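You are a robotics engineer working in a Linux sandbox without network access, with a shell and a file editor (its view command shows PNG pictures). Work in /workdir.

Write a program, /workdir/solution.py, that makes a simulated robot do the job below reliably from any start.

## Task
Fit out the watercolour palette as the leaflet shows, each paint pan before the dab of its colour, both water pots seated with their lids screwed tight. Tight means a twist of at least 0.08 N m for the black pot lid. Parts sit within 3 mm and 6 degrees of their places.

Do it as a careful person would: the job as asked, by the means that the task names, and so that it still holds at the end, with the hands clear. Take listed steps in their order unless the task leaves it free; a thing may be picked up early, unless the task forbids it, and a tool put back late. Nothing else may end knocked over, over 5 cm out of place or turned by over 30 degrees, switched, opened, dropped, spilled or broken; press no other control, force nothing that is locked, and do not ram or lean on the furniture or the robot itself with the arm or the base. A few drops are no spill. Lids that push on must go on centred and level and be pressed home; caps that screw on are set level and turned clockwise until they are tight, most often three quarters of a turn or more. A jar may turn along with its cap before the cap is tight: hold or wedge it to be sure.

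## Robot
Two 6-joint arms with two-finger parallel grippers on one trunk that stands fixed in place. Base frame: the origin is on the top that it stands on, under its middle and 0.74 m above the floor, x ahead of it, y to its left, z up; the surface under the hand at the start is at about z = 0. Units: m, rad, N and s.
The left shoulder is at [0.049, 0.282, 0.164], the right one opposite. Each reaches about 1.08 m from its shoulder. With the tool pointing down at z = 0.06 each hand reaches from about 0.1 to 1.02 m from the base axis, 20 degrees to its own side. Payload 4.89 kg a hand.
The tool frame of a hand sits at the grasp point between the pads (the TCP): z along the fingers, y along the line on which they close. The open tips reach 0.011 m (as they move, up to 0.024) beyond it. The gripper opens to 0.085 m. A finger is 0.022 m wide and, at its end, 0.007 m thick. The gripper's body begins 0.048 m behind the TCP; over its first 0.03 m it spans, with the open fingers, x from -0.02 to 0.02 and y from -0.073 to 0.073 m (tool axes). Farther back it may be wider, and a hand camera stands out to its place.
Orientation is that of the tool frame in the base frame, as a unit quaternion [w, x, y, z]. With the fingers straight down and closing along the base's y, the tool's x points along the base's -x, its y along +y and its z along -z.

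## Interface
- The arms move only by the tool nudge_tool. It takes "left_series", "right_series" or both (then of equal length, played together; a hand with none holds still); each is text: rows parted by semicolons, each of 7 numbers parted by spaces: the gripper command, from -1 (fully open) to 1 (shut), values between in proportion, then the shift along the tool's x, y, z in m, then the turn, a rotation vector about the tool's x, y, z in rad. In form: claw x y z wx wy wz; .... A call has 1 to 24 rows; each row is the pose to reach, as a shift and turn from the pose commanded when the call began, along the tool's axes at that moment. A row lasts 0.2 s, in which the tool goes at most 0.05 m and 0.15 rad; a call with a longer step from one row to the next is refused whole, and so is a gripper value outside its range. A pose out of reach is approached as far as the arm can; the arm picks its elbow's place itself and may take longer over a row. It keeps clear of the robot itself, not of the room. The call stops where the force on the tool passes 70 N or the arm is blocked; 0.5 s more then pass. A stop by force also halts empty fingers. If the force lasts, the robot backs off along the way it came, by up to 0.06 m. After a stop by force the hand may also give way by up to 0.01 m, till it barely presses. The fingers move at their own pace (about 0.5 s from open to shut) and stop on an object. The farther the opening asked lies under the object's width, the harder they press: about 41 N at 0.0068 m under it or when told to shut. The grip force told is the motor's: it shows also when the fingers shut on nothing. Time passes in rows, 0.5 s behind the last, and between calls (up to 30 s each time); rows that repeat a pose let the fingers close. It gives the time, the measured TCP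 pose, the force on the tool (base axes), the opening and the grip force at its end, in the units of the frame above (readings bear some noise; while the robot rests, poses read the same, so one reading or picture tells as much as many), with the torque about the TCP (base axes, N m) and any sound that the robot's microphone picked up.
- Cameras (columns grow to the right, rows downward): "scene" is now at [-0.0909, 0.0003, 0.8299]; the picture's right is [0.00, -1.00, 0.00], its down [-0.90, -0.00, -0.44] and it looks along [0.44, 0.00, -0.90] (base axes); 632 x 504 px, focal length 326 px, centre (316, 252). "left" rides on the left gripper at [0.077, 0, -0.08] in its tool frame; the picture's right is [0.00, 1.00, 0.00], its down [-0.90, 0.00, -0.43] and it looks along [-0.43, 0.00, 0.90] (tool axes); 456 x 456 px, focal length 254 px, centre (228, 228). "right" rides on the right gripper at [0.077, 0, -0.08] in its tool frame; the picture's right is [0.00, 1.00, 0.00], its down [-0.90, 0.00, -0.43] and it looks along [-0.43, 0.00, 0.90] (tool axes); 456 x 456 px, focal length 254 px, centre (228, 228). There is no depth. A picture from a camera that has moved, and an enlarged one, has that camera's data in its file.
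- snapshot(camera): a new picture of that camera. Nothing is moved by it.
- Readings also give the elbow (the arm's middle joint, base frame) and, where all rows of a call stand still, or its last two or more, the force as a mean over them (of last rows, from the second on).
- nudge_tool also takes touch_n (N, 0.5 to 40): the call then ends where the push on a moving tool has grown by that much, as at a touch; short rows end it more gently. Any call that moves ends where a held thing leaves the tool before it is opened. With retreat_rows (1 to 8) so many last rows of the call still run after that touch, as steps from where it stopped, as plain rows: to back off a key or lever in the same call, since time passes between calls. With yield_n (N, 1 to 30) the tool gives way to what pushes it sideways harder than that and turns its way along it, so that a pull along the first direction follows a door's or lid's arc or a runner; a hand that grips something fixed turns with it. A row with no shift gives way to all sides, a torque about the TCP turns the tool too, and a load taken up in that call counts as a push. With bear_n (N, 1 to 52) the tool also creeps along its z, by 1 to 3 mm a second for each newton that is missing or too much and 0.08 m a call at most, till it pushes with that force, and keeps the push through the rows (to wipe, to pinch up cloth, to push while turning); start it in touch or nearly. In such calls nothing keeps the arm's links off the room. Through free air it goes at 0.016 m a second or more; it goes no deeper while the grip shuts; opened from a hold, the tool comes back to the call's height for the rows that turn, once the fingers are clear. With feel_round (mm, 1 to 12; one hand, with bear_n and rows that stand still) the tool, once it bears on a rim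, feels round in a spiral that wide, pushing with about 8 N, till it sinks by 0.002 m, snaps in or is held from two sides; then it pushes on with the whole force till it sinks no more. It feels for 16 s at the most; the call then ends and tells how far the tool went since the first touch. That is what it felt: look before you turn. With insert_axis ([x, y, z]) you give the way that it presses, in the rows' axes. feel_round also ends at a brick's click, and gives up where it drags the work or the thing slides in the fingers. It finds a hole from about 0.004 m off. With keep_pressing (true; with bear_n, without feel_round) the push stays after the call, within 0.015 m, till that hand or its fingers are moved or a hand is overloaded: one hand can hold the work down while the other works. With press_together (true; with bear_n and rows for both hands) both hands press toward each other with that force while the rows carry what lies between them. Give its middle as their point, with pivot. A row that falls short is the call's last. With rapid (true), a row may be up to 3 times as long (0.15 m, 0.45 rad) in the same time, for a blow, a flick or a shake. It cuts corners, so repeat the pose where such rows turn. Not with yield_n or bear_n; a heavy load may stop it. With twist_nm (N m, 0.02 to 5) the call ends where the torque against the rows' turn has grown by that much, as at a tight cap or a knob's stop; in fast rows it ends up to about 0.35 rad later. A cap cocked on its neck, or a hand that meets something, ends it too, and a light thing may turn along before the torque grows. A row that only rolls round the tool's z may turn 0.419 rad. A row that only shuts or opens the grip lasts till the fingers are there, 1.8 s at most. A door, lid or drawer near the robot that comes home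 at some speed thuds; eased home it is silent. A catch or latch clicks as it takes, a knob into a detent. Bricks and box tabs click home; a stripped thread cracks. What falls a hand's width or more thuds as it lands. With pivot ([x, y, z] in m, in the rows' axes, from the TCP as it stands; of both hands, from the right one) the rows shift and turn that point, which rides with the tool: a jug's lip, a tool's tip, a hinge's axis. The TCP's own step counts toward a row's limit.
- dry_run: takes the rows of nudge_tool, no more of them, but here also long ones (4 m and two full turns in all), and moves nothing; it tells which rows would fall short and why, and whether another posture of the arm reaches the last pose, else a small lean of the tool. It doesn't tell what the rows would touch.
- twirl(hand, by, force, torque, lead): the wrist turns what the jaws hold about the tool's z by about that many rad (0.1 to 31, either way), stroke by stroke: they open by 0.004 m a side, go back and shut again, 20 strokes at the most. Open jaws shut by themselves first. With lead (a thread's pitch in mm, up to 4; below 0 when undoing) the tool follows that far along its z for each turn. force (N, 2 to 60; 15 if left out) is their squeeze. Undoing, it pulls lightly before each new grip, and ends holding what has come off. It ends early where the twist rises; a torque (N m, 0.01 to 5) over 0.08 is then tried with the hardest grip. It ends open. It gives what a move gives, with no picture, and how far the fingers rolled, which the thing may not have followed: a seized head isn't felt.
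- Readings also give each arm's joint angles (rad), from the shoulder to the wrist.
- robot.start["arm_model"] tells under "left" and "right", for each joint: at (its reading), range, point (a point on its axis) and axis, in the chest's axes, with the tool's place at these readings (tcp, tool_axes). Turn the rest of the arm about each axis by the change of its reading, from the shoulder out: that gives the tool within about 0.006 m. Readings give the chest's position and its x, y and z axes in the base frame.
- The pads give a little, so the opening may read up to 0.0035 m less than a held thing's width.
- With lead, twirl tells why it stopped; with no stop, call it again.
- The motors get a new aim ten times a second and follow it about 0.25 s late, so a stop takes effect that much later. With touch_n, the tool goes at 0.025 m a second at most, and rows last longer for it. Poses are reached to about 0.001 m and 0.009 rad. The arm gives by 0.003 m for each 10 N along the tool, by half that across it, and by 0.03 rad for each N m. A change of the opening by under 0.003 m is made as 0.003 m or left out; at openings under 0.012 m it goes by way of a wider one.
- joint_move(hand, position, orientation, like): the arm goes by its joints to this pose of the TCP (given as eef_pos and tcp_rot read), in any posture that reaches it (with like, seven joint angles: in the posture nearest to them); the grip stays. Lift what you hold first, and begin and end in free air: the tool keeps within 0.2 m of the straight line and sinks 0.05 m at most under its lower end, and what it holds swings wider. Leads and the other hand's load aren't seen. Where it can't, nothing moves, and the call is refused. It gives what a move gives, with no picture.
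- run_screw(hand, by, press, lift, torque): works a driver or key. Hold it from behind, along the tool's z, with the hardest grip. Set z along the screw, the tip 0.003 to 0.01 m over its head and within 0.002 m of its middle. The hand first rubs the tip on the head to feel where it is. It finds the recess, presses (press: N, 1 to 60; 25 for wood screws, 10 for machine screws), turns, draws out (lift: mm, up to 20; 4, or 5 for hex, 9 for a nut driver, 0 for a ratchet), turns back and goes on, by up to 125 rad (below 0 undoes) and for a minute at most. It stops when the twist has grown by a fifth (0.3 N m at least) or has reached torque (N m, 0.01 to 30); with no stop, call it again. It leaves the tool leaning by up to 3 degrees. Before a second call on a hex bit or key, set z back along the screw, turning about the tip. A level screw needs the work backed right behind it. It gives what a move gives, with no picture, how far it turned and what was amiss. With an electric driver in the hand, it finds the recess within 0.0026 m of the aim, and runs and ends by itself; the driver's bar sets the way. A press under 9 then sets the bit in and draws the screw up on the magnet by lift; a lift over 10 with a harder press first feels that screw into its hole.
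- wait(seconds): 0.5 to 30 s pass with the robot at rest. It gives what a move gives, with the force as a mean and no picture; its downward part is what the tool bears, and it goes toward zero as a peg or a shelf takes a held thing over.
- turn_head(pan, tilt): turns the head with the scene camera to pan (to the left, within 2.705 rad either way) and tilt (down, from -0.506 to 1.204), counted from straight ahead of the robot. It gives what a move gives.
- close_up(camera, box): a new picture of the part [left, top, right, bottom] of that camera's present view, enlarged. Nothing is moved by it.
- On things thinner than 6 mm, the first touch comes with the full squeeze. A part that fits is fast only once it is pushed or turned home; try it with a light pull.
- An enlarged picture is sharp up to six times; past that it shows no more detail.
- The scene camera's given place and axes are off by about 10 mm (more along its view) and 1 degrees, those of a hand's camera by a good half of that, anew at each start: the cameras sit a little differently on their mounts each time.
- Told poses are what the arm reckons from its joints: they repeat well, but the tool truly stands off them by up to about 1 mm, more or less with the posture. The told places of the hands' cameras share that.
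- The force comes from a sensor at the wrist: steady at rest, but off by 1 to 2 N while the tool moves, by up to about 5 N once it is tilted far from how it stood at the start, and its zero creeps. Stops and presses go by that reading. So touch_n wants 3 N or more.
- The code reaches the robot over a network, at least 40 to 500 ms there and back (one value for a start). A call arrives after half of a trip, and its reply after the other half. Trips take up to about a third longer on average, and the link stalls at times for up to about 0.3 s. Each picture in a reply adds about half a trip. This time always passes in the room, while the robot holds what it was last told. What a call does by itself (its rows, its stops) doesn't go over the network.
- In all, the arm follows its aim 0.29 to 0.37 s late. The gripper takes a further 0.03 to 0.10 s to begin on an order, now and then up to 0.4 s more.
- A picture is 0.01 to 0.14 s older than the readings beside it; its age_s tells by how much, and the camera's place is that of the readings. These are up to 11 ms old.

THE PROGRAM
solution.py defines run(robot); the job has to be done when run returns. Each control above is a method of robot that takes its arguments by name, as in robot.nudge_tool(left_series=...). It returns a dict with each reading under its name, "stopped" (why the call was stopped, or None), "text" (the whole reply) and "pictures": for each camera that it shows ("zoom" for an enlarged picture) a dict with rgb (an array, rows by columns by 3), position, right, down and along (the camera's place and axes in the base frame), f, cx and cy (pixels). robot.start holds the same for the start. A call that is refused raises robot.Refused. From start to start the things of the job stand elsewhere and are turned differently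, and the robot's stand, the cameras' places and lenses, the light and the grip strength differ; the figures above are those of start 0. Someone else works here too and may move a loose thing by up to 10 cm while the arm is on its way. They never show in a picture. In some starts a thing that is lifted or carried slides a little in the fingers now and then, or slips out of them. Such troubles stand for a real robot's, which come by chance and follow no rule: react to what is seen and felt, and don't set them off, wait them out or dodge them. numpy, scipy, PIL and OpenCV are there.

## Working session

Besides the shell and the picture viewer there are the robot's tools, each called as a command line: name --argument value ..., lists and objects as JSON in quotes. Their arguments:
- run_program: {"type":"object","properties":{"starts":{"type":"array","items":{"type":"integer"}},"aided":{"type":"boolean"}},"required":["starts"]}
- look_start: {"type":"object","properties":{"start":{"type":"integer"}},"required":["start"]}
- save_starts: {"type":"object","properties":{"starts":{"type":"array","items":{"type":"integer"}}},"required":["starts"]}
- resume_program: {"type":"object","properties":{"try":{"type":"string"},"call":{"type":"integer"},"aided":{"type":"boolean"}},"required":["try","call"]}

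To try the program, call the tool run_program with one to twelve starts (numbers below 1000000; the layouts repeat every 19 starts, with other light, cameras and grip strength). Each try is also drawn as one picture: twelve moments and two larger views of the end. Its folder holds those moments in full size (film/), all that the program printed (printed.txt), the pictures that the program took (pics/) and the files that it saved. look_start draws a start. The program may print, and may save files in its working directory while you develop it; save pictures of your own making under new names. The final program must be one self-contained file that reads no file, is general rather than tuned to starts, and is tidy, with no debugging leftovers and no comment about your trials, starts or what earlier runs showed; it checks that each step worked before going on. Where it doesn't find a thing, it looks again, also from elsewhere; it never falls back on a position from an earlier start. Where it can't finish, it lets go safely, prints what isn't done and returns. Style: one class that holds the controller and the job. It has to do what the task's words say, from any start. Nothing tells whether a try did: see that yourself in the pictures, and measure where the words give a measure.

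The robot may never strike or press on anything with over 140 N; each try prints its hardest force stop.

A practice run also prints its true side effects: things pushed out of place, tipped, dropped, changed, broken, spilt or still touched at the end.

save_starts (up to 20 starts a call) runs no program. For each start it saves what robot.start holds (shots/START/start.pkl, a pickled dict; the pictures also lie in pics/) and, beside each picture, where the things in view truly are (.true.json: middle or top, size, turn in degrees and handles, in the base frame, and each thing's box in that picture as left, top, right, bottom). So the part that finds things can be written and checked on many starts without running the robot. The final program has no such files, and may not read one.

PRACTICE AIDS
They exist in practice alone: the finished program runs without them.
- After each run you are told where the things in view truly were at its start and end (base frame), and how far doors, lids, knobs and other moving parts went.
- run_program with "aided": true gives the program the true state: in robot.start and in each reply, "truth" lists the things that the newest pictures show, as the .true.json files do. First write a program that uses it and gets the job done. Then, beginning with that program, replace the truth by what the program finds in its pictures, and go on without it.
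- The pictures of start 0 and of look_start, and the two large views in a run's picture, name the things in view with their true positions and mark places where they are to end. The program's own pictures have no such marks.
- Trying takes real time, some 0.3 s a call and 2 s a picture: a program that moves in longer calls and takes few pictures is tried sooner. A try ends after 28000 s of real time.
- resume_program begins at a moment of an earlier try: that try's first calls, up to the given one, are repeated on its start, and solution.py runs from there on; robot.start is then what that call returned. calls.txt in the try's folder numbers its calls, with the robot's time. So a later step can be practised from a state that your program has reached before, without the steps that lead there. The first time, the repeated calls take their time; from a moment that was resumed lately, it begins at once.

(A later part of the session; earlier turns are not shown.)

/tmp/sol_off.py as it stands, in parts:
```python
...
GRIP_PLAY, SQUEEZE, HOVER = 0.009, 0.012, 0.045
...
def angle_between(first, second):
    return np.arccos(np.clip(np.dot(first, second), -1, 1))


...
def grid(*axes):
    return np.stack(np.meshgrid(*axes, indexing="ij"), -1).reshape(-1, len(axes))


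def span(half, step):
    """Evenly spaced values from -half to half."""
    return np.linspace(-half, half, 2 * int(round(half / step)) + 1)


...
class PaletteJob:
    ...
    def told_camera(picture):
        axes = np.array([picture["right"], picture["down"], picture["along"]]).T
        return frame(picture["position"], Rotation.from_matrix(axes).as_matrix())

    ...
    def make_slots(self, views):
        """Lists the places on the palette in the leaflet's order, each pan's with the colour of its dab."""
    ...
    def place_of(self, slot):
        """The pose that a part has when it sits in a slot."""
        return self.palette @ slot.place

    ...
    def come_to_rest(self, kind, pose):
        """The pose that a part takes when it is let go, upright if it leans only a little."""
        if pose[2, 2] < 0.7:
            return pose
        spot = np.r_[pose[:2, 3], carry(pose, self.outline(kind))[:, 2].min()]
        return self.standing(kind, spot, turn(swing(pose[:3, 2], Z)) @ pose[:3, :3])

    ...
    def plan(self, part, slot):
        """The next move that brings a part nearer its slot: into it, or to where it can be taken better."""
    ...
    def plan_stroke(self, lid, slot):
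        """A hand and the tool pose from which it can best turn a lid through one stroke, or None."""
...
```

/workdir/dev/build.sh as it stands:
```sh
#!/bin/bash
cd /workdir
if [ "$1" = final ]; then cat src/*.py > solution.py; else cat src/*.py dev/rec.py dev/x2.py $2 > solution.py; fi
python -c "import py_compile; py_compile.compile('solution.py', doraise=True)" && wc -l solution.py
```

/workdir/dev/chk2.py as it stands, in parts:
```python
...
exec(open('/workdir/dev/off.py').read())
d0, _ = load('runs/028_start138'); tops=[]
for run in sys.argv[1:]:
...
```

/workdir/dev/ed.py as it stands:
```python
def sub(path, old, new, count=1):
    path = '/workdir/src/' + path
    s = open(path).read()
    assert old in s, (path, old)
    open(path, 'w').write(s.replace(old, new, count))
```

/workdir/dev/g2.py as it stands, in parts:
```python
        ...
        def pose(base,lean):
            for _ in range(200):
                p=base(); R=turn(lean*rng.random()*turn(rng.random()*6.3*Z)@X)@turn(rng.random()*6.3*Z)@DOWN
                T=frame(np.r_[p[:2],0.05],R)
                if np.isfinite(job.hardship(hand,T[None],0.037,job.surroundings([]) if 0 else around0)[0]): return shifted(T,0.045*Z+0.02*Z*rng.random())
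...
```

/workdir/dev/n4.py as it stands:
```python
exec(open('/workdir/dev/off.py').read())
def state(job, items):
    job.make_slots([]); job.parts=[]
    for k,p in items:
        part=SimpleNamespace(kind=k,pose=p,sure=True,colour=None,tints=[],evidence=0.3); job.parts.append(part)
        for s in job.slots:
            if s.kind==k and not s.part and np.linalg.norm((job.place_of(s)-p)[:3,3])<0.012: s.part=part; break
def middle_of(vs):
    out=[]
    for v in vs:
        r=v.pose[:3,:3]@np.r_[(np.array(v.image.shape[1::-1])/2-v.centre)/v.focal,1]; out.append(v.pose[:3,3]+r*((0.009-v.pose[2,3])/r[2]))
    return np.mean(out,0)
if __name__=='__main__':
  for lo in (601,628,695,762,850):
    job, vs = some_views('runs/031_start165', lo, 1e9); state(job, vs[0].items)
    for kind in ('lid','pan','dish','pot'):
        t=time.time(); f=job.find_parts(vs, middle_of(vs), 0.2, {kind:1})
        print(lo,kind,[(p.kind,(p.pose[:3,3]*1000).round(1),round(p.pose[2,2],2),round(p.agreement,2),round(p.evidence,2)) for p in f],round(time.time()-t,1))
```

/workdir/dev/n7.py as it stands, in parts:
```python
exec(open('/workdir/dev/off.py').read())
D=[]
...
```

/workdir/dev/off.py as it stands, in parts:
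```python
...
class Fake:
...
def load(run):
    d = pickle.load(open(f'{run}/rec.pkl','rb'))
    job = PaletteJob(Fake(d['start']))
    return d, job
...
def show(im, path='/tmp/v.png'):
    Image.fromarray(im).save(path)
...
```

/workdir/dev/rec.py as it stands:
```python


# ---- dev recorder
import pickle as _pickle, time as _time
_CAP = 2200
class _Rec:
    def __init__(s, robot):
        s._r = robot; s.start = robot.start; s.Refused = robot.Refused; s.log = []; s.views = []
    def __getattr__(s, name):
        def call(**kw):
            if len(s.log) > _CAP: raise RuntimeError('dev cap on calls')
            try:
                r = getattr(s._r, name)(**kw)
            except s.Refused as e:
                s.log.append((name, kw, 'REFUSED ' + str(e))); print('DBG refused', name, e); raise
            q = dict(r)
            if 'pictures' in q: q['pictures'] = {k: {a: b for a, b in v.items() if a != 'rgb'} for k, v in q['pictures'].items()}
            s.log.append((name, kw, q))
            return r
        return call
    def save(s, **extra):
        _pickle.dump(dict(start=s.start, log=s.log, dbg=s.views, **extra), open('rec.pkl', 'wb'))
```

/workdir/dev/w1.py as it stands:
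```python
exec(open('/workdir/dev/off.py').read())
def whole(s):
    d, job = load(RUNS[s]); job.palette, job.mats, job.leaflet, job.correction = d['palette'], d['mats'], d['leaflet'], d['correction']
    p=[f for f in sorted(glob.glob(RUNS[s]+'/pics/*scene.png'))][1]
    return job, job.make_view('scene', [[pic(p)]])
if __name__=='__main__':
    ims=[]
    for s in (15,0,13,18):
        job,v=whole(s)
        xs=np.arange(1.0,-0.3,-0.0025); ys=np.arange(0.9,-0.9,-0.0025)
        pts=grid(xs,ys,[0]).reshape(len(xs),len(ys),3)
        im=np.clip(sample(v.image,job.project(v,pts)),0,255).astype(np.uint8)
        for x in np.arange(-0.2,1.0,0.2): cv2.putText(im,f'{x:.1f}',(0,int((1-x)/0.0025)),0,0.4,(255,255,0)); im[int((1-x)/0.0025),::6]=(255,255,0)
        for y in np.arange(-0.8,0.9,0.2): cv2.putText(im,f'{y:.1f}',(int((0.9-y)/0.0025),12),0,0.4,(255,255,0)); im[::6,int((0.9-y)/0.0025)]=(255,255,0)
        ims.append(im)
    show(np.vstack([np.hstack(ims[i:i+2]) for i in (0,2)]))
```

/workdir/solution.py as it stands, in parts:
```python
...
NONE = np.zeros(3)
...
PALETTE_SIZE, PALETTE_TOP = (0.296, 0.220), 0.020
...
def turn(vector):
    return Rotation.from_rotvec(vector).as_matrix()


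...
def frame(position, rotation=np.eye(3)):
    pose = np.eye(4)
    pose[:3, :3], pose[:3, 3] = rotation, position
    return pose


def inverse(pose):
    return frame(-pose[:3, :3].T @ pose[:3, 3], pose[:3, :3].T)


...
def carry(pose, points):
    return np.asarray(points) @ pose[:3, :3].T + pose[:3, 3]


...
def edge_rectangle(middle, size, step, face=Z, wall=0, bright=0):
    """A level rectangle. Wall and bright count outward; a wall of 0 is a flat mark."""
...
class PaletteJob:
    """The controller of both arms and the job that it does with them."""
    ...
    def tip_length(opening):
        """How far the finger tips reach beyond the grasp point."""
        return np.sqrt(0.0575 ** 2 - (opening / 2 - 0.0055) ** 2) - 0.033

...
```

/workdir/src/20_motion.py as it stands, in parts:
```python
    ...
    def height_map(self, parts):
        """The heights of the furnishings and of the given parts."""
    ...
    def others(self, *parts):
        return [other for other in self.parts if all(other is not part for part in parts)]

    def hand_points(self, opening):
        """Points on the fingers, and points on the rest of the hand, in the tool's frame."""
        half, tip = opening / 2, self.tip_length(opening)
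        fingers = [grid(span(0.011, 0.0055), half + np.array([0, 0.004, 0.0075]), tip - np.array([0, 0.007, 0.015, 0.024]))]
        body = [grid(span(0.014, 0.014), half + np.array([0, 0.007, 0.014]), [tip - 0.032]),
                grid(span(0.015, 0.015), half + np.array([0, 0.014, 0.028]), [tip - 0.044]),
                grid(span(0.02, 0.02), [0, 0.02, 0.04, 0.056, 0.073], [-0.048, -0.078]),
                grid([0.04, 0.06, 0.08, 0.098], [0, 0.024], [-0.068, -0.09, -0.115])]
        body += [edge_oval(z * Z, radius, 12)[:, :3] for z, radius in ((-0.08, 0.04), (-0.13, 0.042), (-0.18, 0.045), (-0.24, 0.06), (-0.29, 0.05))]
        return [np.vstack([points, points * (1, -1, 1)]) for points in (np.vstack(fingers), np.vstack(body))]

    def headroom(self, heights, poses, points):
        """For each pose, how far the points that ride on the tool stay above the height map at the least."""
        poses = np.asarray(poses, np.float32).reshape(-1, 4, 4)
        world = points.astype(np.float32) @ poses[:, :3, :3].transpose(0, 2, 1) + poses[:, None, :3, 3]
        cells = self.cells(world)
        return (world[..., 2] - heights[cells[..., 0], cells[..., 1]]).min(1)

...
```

resume_program --try "runs/034_start1019" --call 159 --aided true

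```text
start 1019: the program ran to its end; ended at 199 s after 2 calls; force stops 0; side effects: pl base is still touched; picture: runs/035_start1019/film.png
truly, at the start (base frame, m): studio palette middle [0.318, -0.015, 0.018], turned -90.0 degrees; yellow paint pan middle [0.387, 0.297, 0.017], turned 73.0 degrees; orange paint pan middle [0.467, 0.166, 0.017], turned -31.0 degrees; red paint pan middle [0.207, 0.259, 0.017], turned -83.0 degrees; pink paint pan middle [0.237, 0.165, 0.015], turned -159.0 degrees; purple paint pan middle [0.418, 0.432, 0.014], turned -34.0 degrees; blue paint pan middle [0.272, 0.439, 0.013], turned 158.0 degrees; teal paint pan middle [0.312, 0.307, 0.017], turned -151.0 degrees; green paint pan middle [0.283, 0.257, 0.017], turned 84.0 degrees; beige paint pan middle [0.453, 0.327, 0.017], turned -7.0 degrees; brown paint pan middle [0.36, 0.18, 0.017], turned -44.0 degrees; grey paint pan middle [0.311, 0.39, 0.017], turned 3.0 degrees; square water pot middle [0.442, -0.35, 0.028], turned -47.0 degrees; white mixing dish middle [0.474, -0.431, 0.018], turned 12.0 degrees; square water pot middle [0.189, -0.204, 0.024], turned 103.0 degrees; white mixing dish middle [0.34, -0.445, 0.018], turned -91.0 degrees
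truly, at the end (base frame, m): studio palette middle [0.318, -0.015, 0.018], turned -90.0 degrees; red paint pan middle [0.389, 0.047, 0.023], turned -90.0 degrees; pink paint pan middle [0.237, 0.165, 0.015], turned -159.0 degrees; blue paint pan middle [0.272, 0.44, 0.013], turned 158.0 degrees; teal paint pan middle [0.312, 0.307, 0.017], turned -151.0 degrees; green paint pan middle [0.283, 0.257, 0.017], turned 84.0 degrees; beige paint pan middle [0.453, 0.327, 0.017], turned -7.0 degrees; brown paint pan middle [0.36, 0.18, 0.017], turned -44.0 degrees; grey paint pan middle [0.311, 0.39, 0.017], turned 3.0 degrees; black paint pan middle [0.206, 0.437, 0.014], turned -3.0 degrees; square water pot middle [0.442, -0.35, 0.028], turned -47.0 degrees; white mixing dish middle [0.474, -0.431, 0.018], turned 12.0 degrees; square water pot middle [0.189, -0.204, 0.024], turned 103.0 degrees; white mixing dish middle [0.34, -0.445, 0.018], turned -91.0 degrees; red watercolour brush middle [0.238, -0.319, 0.023], turned -92.0 degrees; blue watercolour brush middle [0.287, -0.335, 0.023], turned -92.0 degrees
t: 198.5
left_eef_pos: [0.249, 0.1578, 0.0449]
left_tcp_rot: [0.057, -0.204, 0.949, 0.235]
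left_force: [2.3, 0.2, 1.2]
left_ft_torque: [0.0, 0.27, 0.14]
left_gripper_width: 0.0408
left_grip_force: 0.1
left_joint angles: [0.785, 0.105, 0.0, 2.314, 2.066, 1.918, 1.272]
left_elbow: [0.0861, 0.384, 0.5869]
right_eef_pos: [0.5503, -0.3003, 0.4207]
right_tcp_rot: [0.001, 0.001, 1.0, 0.0]
right_force: [-0.3, 0.0, -0.9]
right_ft_torque: [-0.02, -0.06, 0.01]
right_gripper_width: 0.0853
right_grip_force: 0.1
right_joint angles: [-0.03, 0.002, 0.0, 1.379, 1.384, 1.571, -0.028]
right_elbow: [0.061, -0.4129, 0.5889]
left joints allow a turn about the tool's z of: [4.189, -1.745]
chest position: [-0.0001, 0.0001, 0.164]
chest axes: [[1.0, 0.0, 0.0], [0.0, 1.0, 0.0], [0.0, 0.0, 1.0]]
head pan, tilt: [-0.002, 1.101]
stopped in row 11 (left hand): the force on the tool changed by as much as was asked; the commanded pose now lies on the row's line, as far along as the tool got
```

```bash
cd /workdir; cp keep/sol_b.py solution.py; ls -d runs/03[4-9]* | tail -3; ls runs/035*/pics | tail
```

```text
runs/034_start1020
runs/034_start1021
runs/035_start1019
187_left.json
187_left.png
188_zoom.json
188_zoom.png
```

View /workdir/runs/035_start1019/film.png

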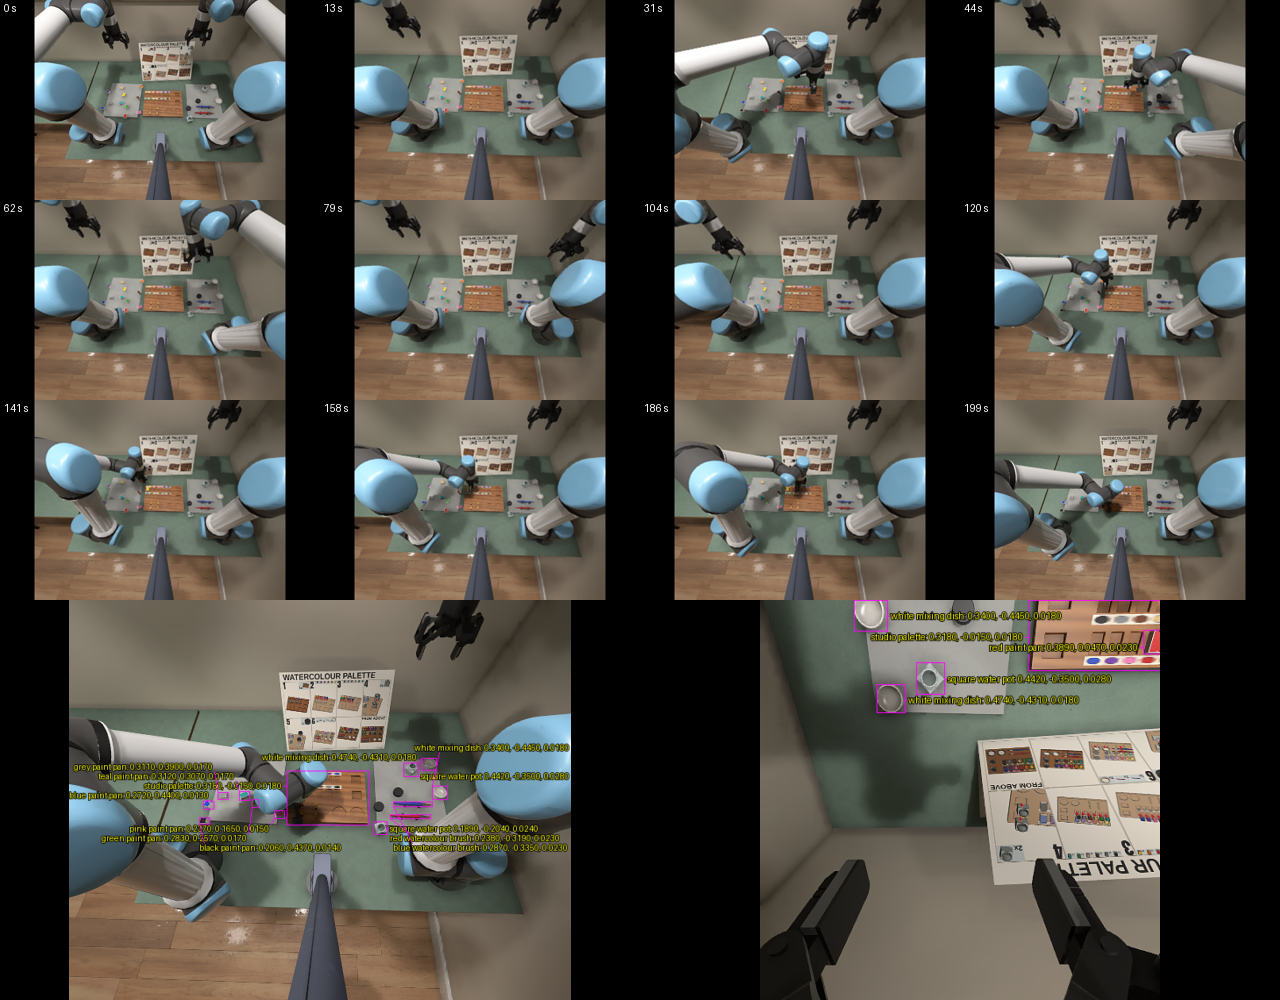

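View /workdir/runs/035_start1019/pics/187_left.png

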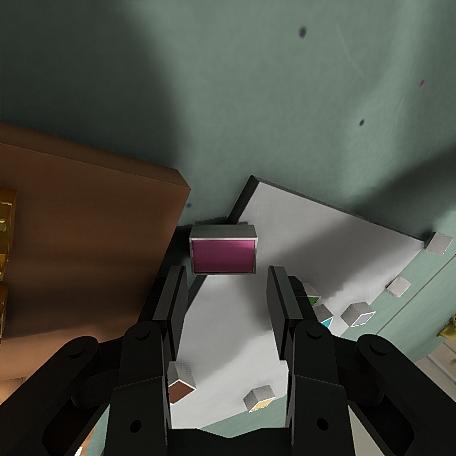

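```bash
cd /workdir; export OMP_NUM_THREADS=1 OPENBLAS_NUM_THREADS=1; cmp solution.py keep/sol_b.py && echo restored; cat > dev/n13.py <<'E'
exec(open('/workdir/dev/off.py').read())
d0, _ = load('runs/028_start138'); job=PaletteJob(Fake(d0['start'])); del d0
w,x,y,z=[0.057,-0.204,0.949,0.235]; T=frame([0.249,0.1578,0.0449],Rotation.from_quat([x,y,z,w]).as_matrix())
P=frame((0.318,-0.015,0.02),turn(-np.pi/2*Z))
edge=carry(P,edge_rectangle(NONE,PALETTE_SIZE,0.001)[:,:3]); loc=carry(inverse(T),edge)
near=(np.abs(loc[:,0])<0.02)&(np.abs(loc[:,1])<0.08); tip=job.tip_length(0.0408)
print('tip',tip); print(np.c_[loc[near,0],-loc[near,1]-0.0204,tip-loc[near,2]][::3]*1000)
for run in ['runs/035_start1019/pics/188_zoom.png']: show(cv2.resize(np.array(Image.open(run).convert('RGB')),(900,900)))
E
python dev/n13.py
```

```text
restored
tip 0.02253593431283929
[[ 19.9267   7.4308  12.2561]
 [ 17.1957   8.6719  12.2192]
 [ 14.4647   9.913   12.1823]
 [ 11.7337  11.154   12.1454]
 [  9.0027  12.3951  12.1085]
 [  6.2717  13.6362  12.0717]
 [  3.5407  14.8773  12.0348]
 [  0.8097  16.1184  11.9979]
 [ -1.9213  17.3595  11.961 ]
 [ -4.6523  18.6006  11.9241]
 [ -7.3833  19.8417  11.8872]
 [-10.1143  21.0828  11.8503]
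 [-12.8453  22.3238  11.8134]
 [-15.5763  23.5649  11.7765]
 [-18.3073  24.806   11.7396]]
```

View /tmp/v.png

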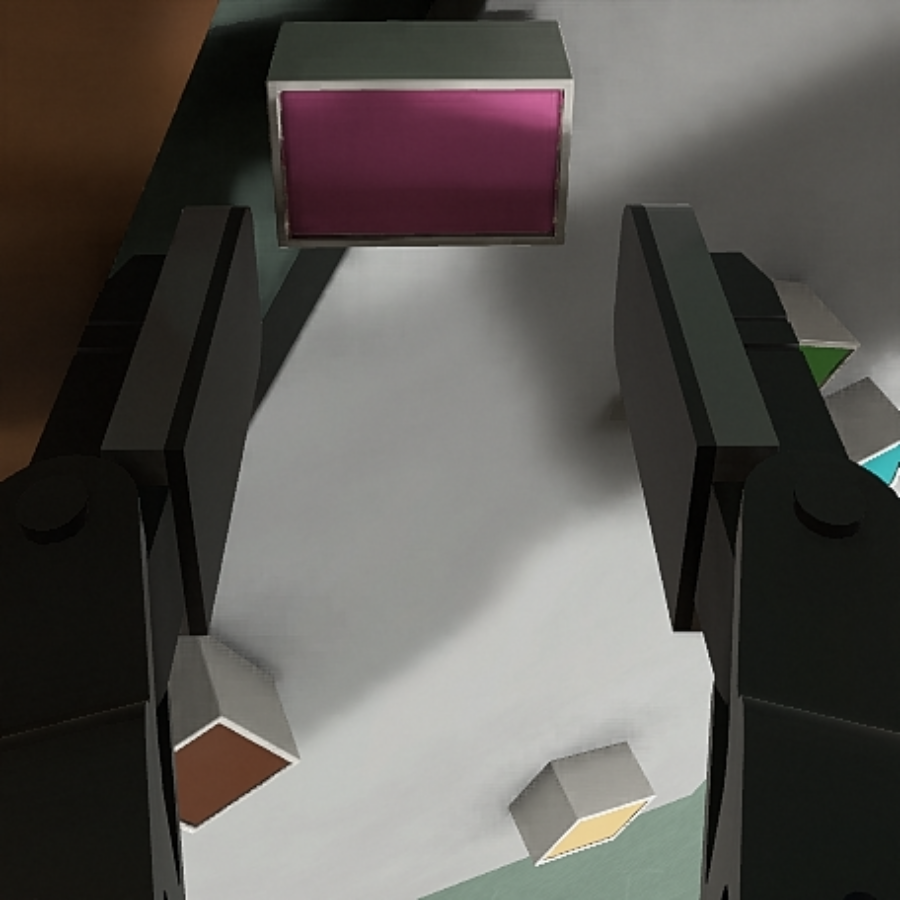

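```bash
cd /workdir; export OMP_NUM_THREADS=1 OPENBLAS_NUM_THREADS=1; cat >> dev/n13.py <<'E'
p=pic('runs/035_start1019/pics/188_zoom.png'); C=inverse(T)@job.told_camera(p); k=p['rgb'].shape[0]/900
print(C, p['f'],p['cx'],p['cy'])
def at(u,v,x):
    r=C[:3,:3]@[(u*k-p['cx'])/p['f'],(v*k-p['cy'])/p['f'],1]; q=C[:3,3]+r*(x-C[0,3])/r[0]; return np.array([q[0],abs(q[1])-0.0204,tip-q[2]])*1000
for name,pts,xs in (('pad tip outer',[(183,207),(690,205)],[0.011]),('pad tip inner',[(250,207),(624,205)],[0.011]),('pad rear outer',[(103,449),(777,446)],[0.011]),
   ('backing front',[(133,256),(742,253)],[0.005,0.0075]),('backing shoulder',[(110,276),(771,279)],[0.005,0.0075]),('backing mid',[(78,348),(797,346)],[0.005,0.0075]),('backing rear',[(32,455),(855,458)],[0.005,0.0075]),('pivot',[(52,498),(828,496)],[0.0135,0.016]),('link front',[(60,452),(815,452)],[0.0135]),('link outer',[(0,475),(895,485)],[0.0135])):
    for x in xs: print(name,*[at(u,v,x).round(1) for u,v in pts])
E
python dev/n13.py | tail -20
```

```text
 [-18.3073  24.806   11.7396]]
[[-0.0012 -0.9026 -0.4305  0.0774]
 [ 1.     -0.0016  0.0007  0.001 ]
 [-0.0013 -0.4305  0.9026 -0.08  ]
 [ 0.      0.      0.      1.    ]] 578.2 223.4 18.2
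pad tip outer [11.   5.1  4.2] [11.   6.3  4. ]
pad tip inner [11.  -1.8  4.2] [11.  -0.5  4. ]
pad rear outer [11.   4.6 37. ] [11.   6.5 36.9]
backing front [ 5.  10.9  4.4] [ 5.  12.3  4. ]
backing front [7.5 9.8 7.8] [ 7.5 11.2  7.4]
backing shoulder [ 5.  12.4  7.7] [ 5.  14.2  8.4]
backing shoulder [ 7.5 11.3 11. ] [ 7.5 13.  11.7]
backing mid [ 5.  12.6 18.6] [ 5.  14.  18.5]
backing mid [ 7.5 11.4 21.5] [ 7.5 12.8 21.4]
backing rear [ 5.  12.7 31.8] [ 5.  14.9 32.3]
backing rear [ 7.5 11.5 34.2] [ 7.5 13.7 34.7]
pivot [13.5  6.  44.1] [13.5  7.8 44. ]
pivot [16.   4.9 46.4] [16.   6.8 46.3]
link front [13.5  6.7 39.8] [13.5  8.1 39.9]
link outer [13.5 10.4 42. ] [13.5 12.9 43. ]
```

```bash
cd /workdir; export OMP_NUM_THREADS=1 OPENBLAS_NUM_THREADS=1; ls dev; ls /tmp/br | wc -l; ls -la /tmp/br/028_start141; python - <<'E'
exec(open('/workdir/dev/off.py').read())
d=pickle.load(open('/tmp/br/028_start141/rec.pkl','rb')); print(d.keys(),[(v['call'],v['tag'],len(v['items'])) for v in d['dbg']])
E
grep -n "items\|walls" dev/x2.py; ls runs | grep -c "^02[678]"
```

```text
a1.py
a2.py
a3.py
a4.py
b0.py
b1.py
b2.py
b3.py
b4.py
ba.py
base.py
build.sh
c1.py
c2.py
chk.py
chk2.py
d1.py
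dbg.py
e1.py
e2.py
e3.py
ed.py
extra.py
extra2.py
f1.py
fp.py
g1.py
g2.py
h1.py
h2.py
h3.py
h4.py
h5.py
hy.py
hz0.py
hz1.py
hz2.py
hz3.py
inj.py
k1.py
l1.py
l2.py
l3.py
l4.py
l5.py
l6.py
l7.py
m1.py
m2.py
m3.py
mkwalls.py
n1.py
n10.py
n11.py
n12.py
n13.py
n2.py
n3.py
n4.py
n5.py
n6.py
n7.py
n8.py
n9.py
off.py
p1.py
p2.py
p3.py
q1.py
q2.py
q3.py
q4.py
rec.py
s1.py
s10.py
s2.py
s3.py
s4.py
s5.py
s6.py
s7.py
s8.py
s9.py
show.py
t1.py
t2.py
v.py
vis0.py
w1.py
w2.py
x1.py
x2.py
x3.py
y1.py
z1.py
62
total 5204
drwxr-xr-x  2 agent agent    4096 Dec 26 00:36 .
drwxr-xr-x 64 agent agent    4096 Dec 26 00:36 ..
-rw-r--r--  1 agent agent 5317968 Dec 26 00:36 rec.pkl
dict_keys(['mats', 'palette', 'leaflet', 'correction', 'start', 'dbg', 'log']) [(46, 'stock', 8), (53, 'stock', 8), (60, 'stock', 8), (35, 'cal', 1), (39, 'cal', 1)]
9:def _keep(job, tag, items):
12:        job.robot.views.append(dict(tag=tag, call=view.call, items=items, rgb=cv2.imencode('.png', im)[1], clear=cv2.imencode('.png', view.clear.astype(np.uint8))[1],
13:                                    **{k: v for k, v in vars(view).items() if k not in ('image', 'fields', 'clear', 'call')}))
32
```

```bash
cd /workdir; export OMP_NUM_THREADS=1 OPENBLAS_NUM_THREADS=1; cat dev/mkwalls.py | head -20; cat > dev/n14a.py <<'E'
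exec(open('/workdir/dev/off.py').read())
out={}
for run in sorted(glob.glob('runs/02[678]_start*'),reverse=True):
    s=int(run.split('start')[1])%19
    if s in out or not os.path.exists(run+'/rec.pkl'): continue
    d=pickle.load(open(run+'/rec.pkl','rb'))
    st=[v for v in d['dbg'] if v['tag']=='stock' and len(v['items'])==20]
    if st and st[0]['call']<130:
        out[s]=dict(run=run,items=st[0]['items'],**{k:d.get(k) for k in ('mats','palette','leaflet','cradles','walls')}); start=d['start']
        print(s,run,st[0]['call'],d.get('walls') is not None,flush=True)
    del d
pickle.dump((start,out),open('/tmp/layouts.pkl','wb'))
E
timeout 570 python dev/n14a.py
```

```text
__name__='x'; exec(open('/workdir/dev/w1.py').read())
W={}
for s in range(19):
    job,v=whole(s)
    table,score=job.find_flat("table", np.array([0.33, 0.03, 0]), (0.1, 0.15), span(0.1, 0.02), [v])
    W[s]=[SimpleNamespace(outward=table[:3, :3] @ side, level=table[:3, 3] @ table[:3, :3] @ side + half - WALL_MARGIN) for side, half in zip(WALL_SIDES, np.divide(TABLE_SIZE, 2))]
    print(s,round(score,2),[(w.outward.round(3),round(w.level,3)) for w in W[s]])
pickle.dump(W,open('/tmp/walls.pkl','wb'))
16 runs/028_start149 70 False
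15 runs/028_start148 69 False
14 runs/028_start147 69 False
13 runs/028_start146 69 False
12 runs/028_start145 69 False
11 runs/028_start144 71 False
10 runs/028_start143 70 False
9 runs/028_start142 74 False
8 runs/028_start141 69 False
7 runs/028_start140 72 False
6 runs/028_start139 73 False
5 runs/028_start138 72 False
3 runs/027_start136 69 False
2 runs/027_start135 72 False
1 runs/027_start134 70 False
0 runs/027_start133 69 False
18 runs/027_start132 71 False
17 runs/027_start131 70 False
```

```bash
cd /workdir; export OMP_NUM_THREADS=1 OPENBLAS_NUM_THREADS=1; ls -la /tmp/walls.pkl; cat > /tmp/e.py <<'E'
exec(open('/workdir/dev/ed.py').read())
sub('20_motion.py','''        fingers = [grid(span(0.011, 0.0055), half + np.array([0, 0.004, 0.0075]), tip - np.array([0, 0.007, 0.015, 0.024]))]
''','''        fingers = [grid(span(0.011, 0.0055), half + np.array([0, 0.004, 0.0075]), tip - np.array([0, 0.007, 0.015, 0.024])),
                   grid(span(0.007, 0.007), [half + 0.013], tip - np.array([0.008, 0.016, 0.024]))]
''')
E
python /tmp/e.py; cat > dev/n14.py <<'E'
exec(open('/workdir/dev/off.py').read())
start,L=pickle.load(open('/tmp/layouts.pkl','rb')); W=pickle.load(open('/tmp/walls.pkl','rb'))
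job=PaletteJob(Fake(start)); new=job.hand_points
def old(opening):
    f,b=new(opening); return [f[np.abs(f[:,1])<opening/2+0.01],b]
lean = lambda T: np.degrees(angle_between(-T[:3, 2], Z))
for s,lay in sorted(L.items()):
    for k in ('mats','palette','leaflet','cradles'): setattr(job,k,lay[k] or [])
    job.walls=W[s]; res={}
    for name,hp in (('old',old),('new',new)):
        job.hand_points=hp; job.make_slots([]); rng=np.random.default_rng(s+int(sys.argv[1]))
        job.parts=[SimpleNamespace(kind=k,pose=p.copy(),sure=True,colour=None,tints=[1]) for k,p in lay['items']]
        todo=[job.parts[i] for i in rng.permutation(20)]; moves=0; none=[]; hits=0; cost=0; depth=[]
        for slot in job.slots:
            part=next(p for p in todo if p.kind==slot.kind); todo=[p for p in todo if p is not part]
            for i in range(5):
                m=job.plan(part,slot)
                if not m: none.append((slot.name,(part.pose[:3,3]*1000).round(),round(part.pose[2,2],2))); break
                moves+=1; cost+=m.cost
                hm=job.height_map(job.others(part,slot.base and slot.base.part)); f=new(m.width+GRIP_PLAY)[0]
                hits+=sum(job.headroom(hm,T@m.grip,f)[0]<0 for T in (part.pose,m.goal))
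                if m.slot: break
                part.pose=job.come_to_rest(part.kind,m.goal)
            part.pose=job.place_of(slot); slot.part=part
            if slot.kind=='lid':
                job.go=lambda *a:True; job.in_reach=lambda *a:True
                if not job.plan_stroke(part,slot): none.append('stroke')
        res[name]=f'moves {moves} cost {cost:.1f} touches {hits} none {none}'
    print(s,res,flush=True)
E
timeout 575 python dev/n14.py 0
```

```text
-rw-r--r-- 1 agent agent 3593 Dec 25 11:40 /tmp/walls.pklTraceback (most recent call last):
  File "/workdir/dev/n14.py", line 8, in <module>
    for k in ('mats','palette','leaflet','cradles'): setattr(job,k,lay[k] or [])
                                                                   ^^^^^^^^^^^^
ValueError: The truth value of an array with more than one element is ambiguous. Use a.any() or a.all()
```

```bash
cd /workdir; export OMP_NUM_THREADS=1 OPENBLAS_NUM_THREADS=1; sed -i 's/lay\[k\] or \[\]/[] if lay[k] is None else lay[k]/' dev/n14.py; timeout 575 python dev/n14.py 0
```

```text
0 {'old': 'moves 23 cost 21.7 touches 0 none []', 'new': 'moves 23 cost 21.7 touches 0 none []'}
1 {'old': 'moves 23 cost 21.1 touches 0 none []', 'new': 'moves 23 cost 21.1 touches 0 none []'}
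2 {'old': 'moves 21 cost 20.3 touches 0 none []', 'new': 'moves 21 cost 20.4 touches 0 none []'}
3 {'old': 'moves 22 cost 20.9 touches 0 none []', 'new': 'moves 22 cost 21.0 touches 0 none []'}
5 {'old': 'moves 22 cost 22.3 touches 0 none []', 'new': 'moves 22 cost 22.4 touches 0 none []'}
6 {'old': 'moves 21 cost 18.9 touches 0 none []', 'new': 'moves 21 cost 18.9 touches 0 none []'}
7 {'old': 'moves 21 cost 18.5 touches 0 none []', 'new': 'moves 21 cost 18.6 touches 0 none []'}
8 {'old': 'moves 24 cost 23.6 touches 0 none []', 'new': 'moves 25 cost 24.8 touches 0 none []'}
9 {'old': 'moves 22 cost 19.9 touches 1 none []', 'new': 'moves 22 cost 20.2 touches 0 none []'}
10 {'old': 'moves 21 cost 19.3 touches 0 none []', 'new': 'moves 21 cost 20.1 touches 0 none []'}
11 {'old': 'moves 21 cost 18.6 touches 0 none []', 'new': 'moves 21 cost 18.6 touches 0 none []'}
12 {'old': 'moves 22 cost 20.1 touches 0 none []', 'new': 'moves 22 cost 20.1 touches 0 none []'}
13 {'old': 'moves 22 cost 21.7 touches 0 none []', 'new': 'moves 22 cost 21.8 touches 0 none []'}
14 {'old': 'moves 23 cost 23.0 touches 0 none []', 'new': 'moves 23 cost 23.1 touches 0 none []'}
15 {'old': 'moves 22 cost 25.1 touches 1 none []', 'new': 'moves 22 cost 27.9 touches 0 none []'}
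16 {'old': 'moves 22 cost 21.7 touches 0 none []', 'new': 'moves 22 cost 22.3 touches 0 none []'}
17 {'old': 'moves 22 cost 20.6 touches 0 none []', 'new': 'moves 22 cost 20.6 touches 0 none []'}
18 {'old': 'moves 20 cost 17.1 touches 0 none []', 'new': 'moves 20 cost 17.3 touches 0 none []'}
```

```bash
cd /workdir; export OMP_NUM_THREADS=1 OPENBLAS_NUM_THREADS=1; python dev/n12.py; timeout 500 python dev/n9.py
```

```text
706 [('red', array([ 276., -321.,   16.]), np.True_)]
  NONE 0.1
   right stage [ 388. -338.   36.] cost 2.52 grip [-4.  11.2 20.5] lean 47.0 1.2
1855 [('red', array([ 277., -321.,   14.]), np.True_)]
   right slot [200.  42.  34.] cost 2.79 grip [ 4.3  0.  23.4] lean 22.0 0.1
170 491
   [157. -87.   7.] tilt 179 right cost 2.58 lean 69/25 -> [391. 171.  18.] tilt 90  cpu 4.4
   [391. 171.  18.] tilt 90 right cost 1.83 lean 30/28 -> [444. 239.  16.] tilt 32  cpu 4.1
   [444. 239.   8.] tilt 0 right cost 0.52 lean 0/0 -> [152. -27.  49.] tilt 0 SLOT cpu 0.5
170 491
   [ 165. -140.    8.] tilt 179 right cost 1.96 lean 60/30 -> [391. 171.  18.] tilt 90  cpu 4.7
   [391. 171.  18.] tilt 90 right cost 1.83 lean 30/28 -> [444. 239.  16.] tilt 32  cpu 4.8
   [444. 239.   8.] tilt 0 right cost 0.52 lean 0/0 -> [152. -27.  49.] tilt 0 SLOT cpu 0.5
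174 510
   [ 257. -168.    7.] tilt 179 right cost 1.93 lean 50/40 -> [398. -97.  18.] tilt 90  cpu 1.8
   [398. -97.  18.] tilt 90 right cost 2.42 lean 50/23 -> [ 398. -231.   22.] tilt 17  cpu 1.5
   [ 398. -231.   16.] tilt 0 right cost 0.52 lean 0/0 -> [245. -53.  49.] tilt 0 SLOT cpu 0.5
174 510
   [ 348. -231.   16.] tilt 179 right cost 2.29 lean 59/33 -> [200. -59.  18.] tilt 90  cpu 5.1
   [200. -59.  18.] tilt 90 right cost 2.04 lean 20/38 -> [ 148. -140.   16.] tilt 32  cpu 4.5
   [ 148. -140.    8.] tilt 0 right cost 0.52 lean 0/0 -> [245. -53.  49.] tilt 0 SLOT cpu 0.5
177 600
   [ 318. -140.   22.] tilt 161 right cost 1.94 lean 21/50 -> [ 338. -131.   18.] tilt 90  cpu 4.4
   [ 338. -131.   18.] tilt 90 right cost 2.26 lean 20/38 -> [ 350. -207.   25.] tilt 32  cpu 4.5
   [ 350. -207.   17.] tilt 0 right cost 0.52 lean 0/0 -> [303. -85.  49.] tilt 0 SLOT cpu 0.6
177 644
   [301. 183.  18.] tilt 89 right cost 1.53 lean 9/48 -> [321. 264.  25.] tilt 32  cpu 4.6
   [321. 264.  16.] tilt 0 right cost 0.52 lean 0/0 -> [303. -85.  49.] tilt 0 SLOT cpu 0.6
```

```bash
cd /workdir; export OMP_NUM_THREADS=1 OPENBLAS_NUM_THREADS=1; for k in 100 200; do timeout 280 python dev/n14.py $k | grep -v "'old': 'moves [0-9]* cost [0-9.]* touches 0 none \[\]', 'new': 'moves [0-9]* cost [0-9.]* touches 0 none \[\]'"; echo seed $k done; done
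```

```text
9 {'old': 'moves 22 cost 19.9 touches 1 none []', 'new': 'moves 22 cost 20.2 touches 0 none []'}
15 {'old': 'moves 23 cost 25.6 touches 1 none []', 'new': 'moves 23 cost 26.2 touches 0 none []'}
seed 100 done
9 {'old': 'moves 22 cost 19.9 touches 1 none []', 'new': 'moves 22 cost 20.2 touches 0 none []'}
seed 200 done
```

```bash
cd /workdir; dev/build.sh final; diff solution.py keep/sol_b.py
```

```text
1821 solution.py
670,671c670
<         fingers = [grid(span(0.011, 0.0055), half + np.array([0, 0.004, 0.0075]), tip - np.array([0, 0.007, 0.015, 0.024])),
<                    grid(span(0.007, 0.007), [half + 0.013], tip - np.array([0.008, 0.016, 0.024]))]
---
>         fingers = [grid(span(0.011, 0.0055), half + np.array([0, 0.004, 0.0075]), tip - np.array([0, 0.007, 0.015, 0.024]))]
```

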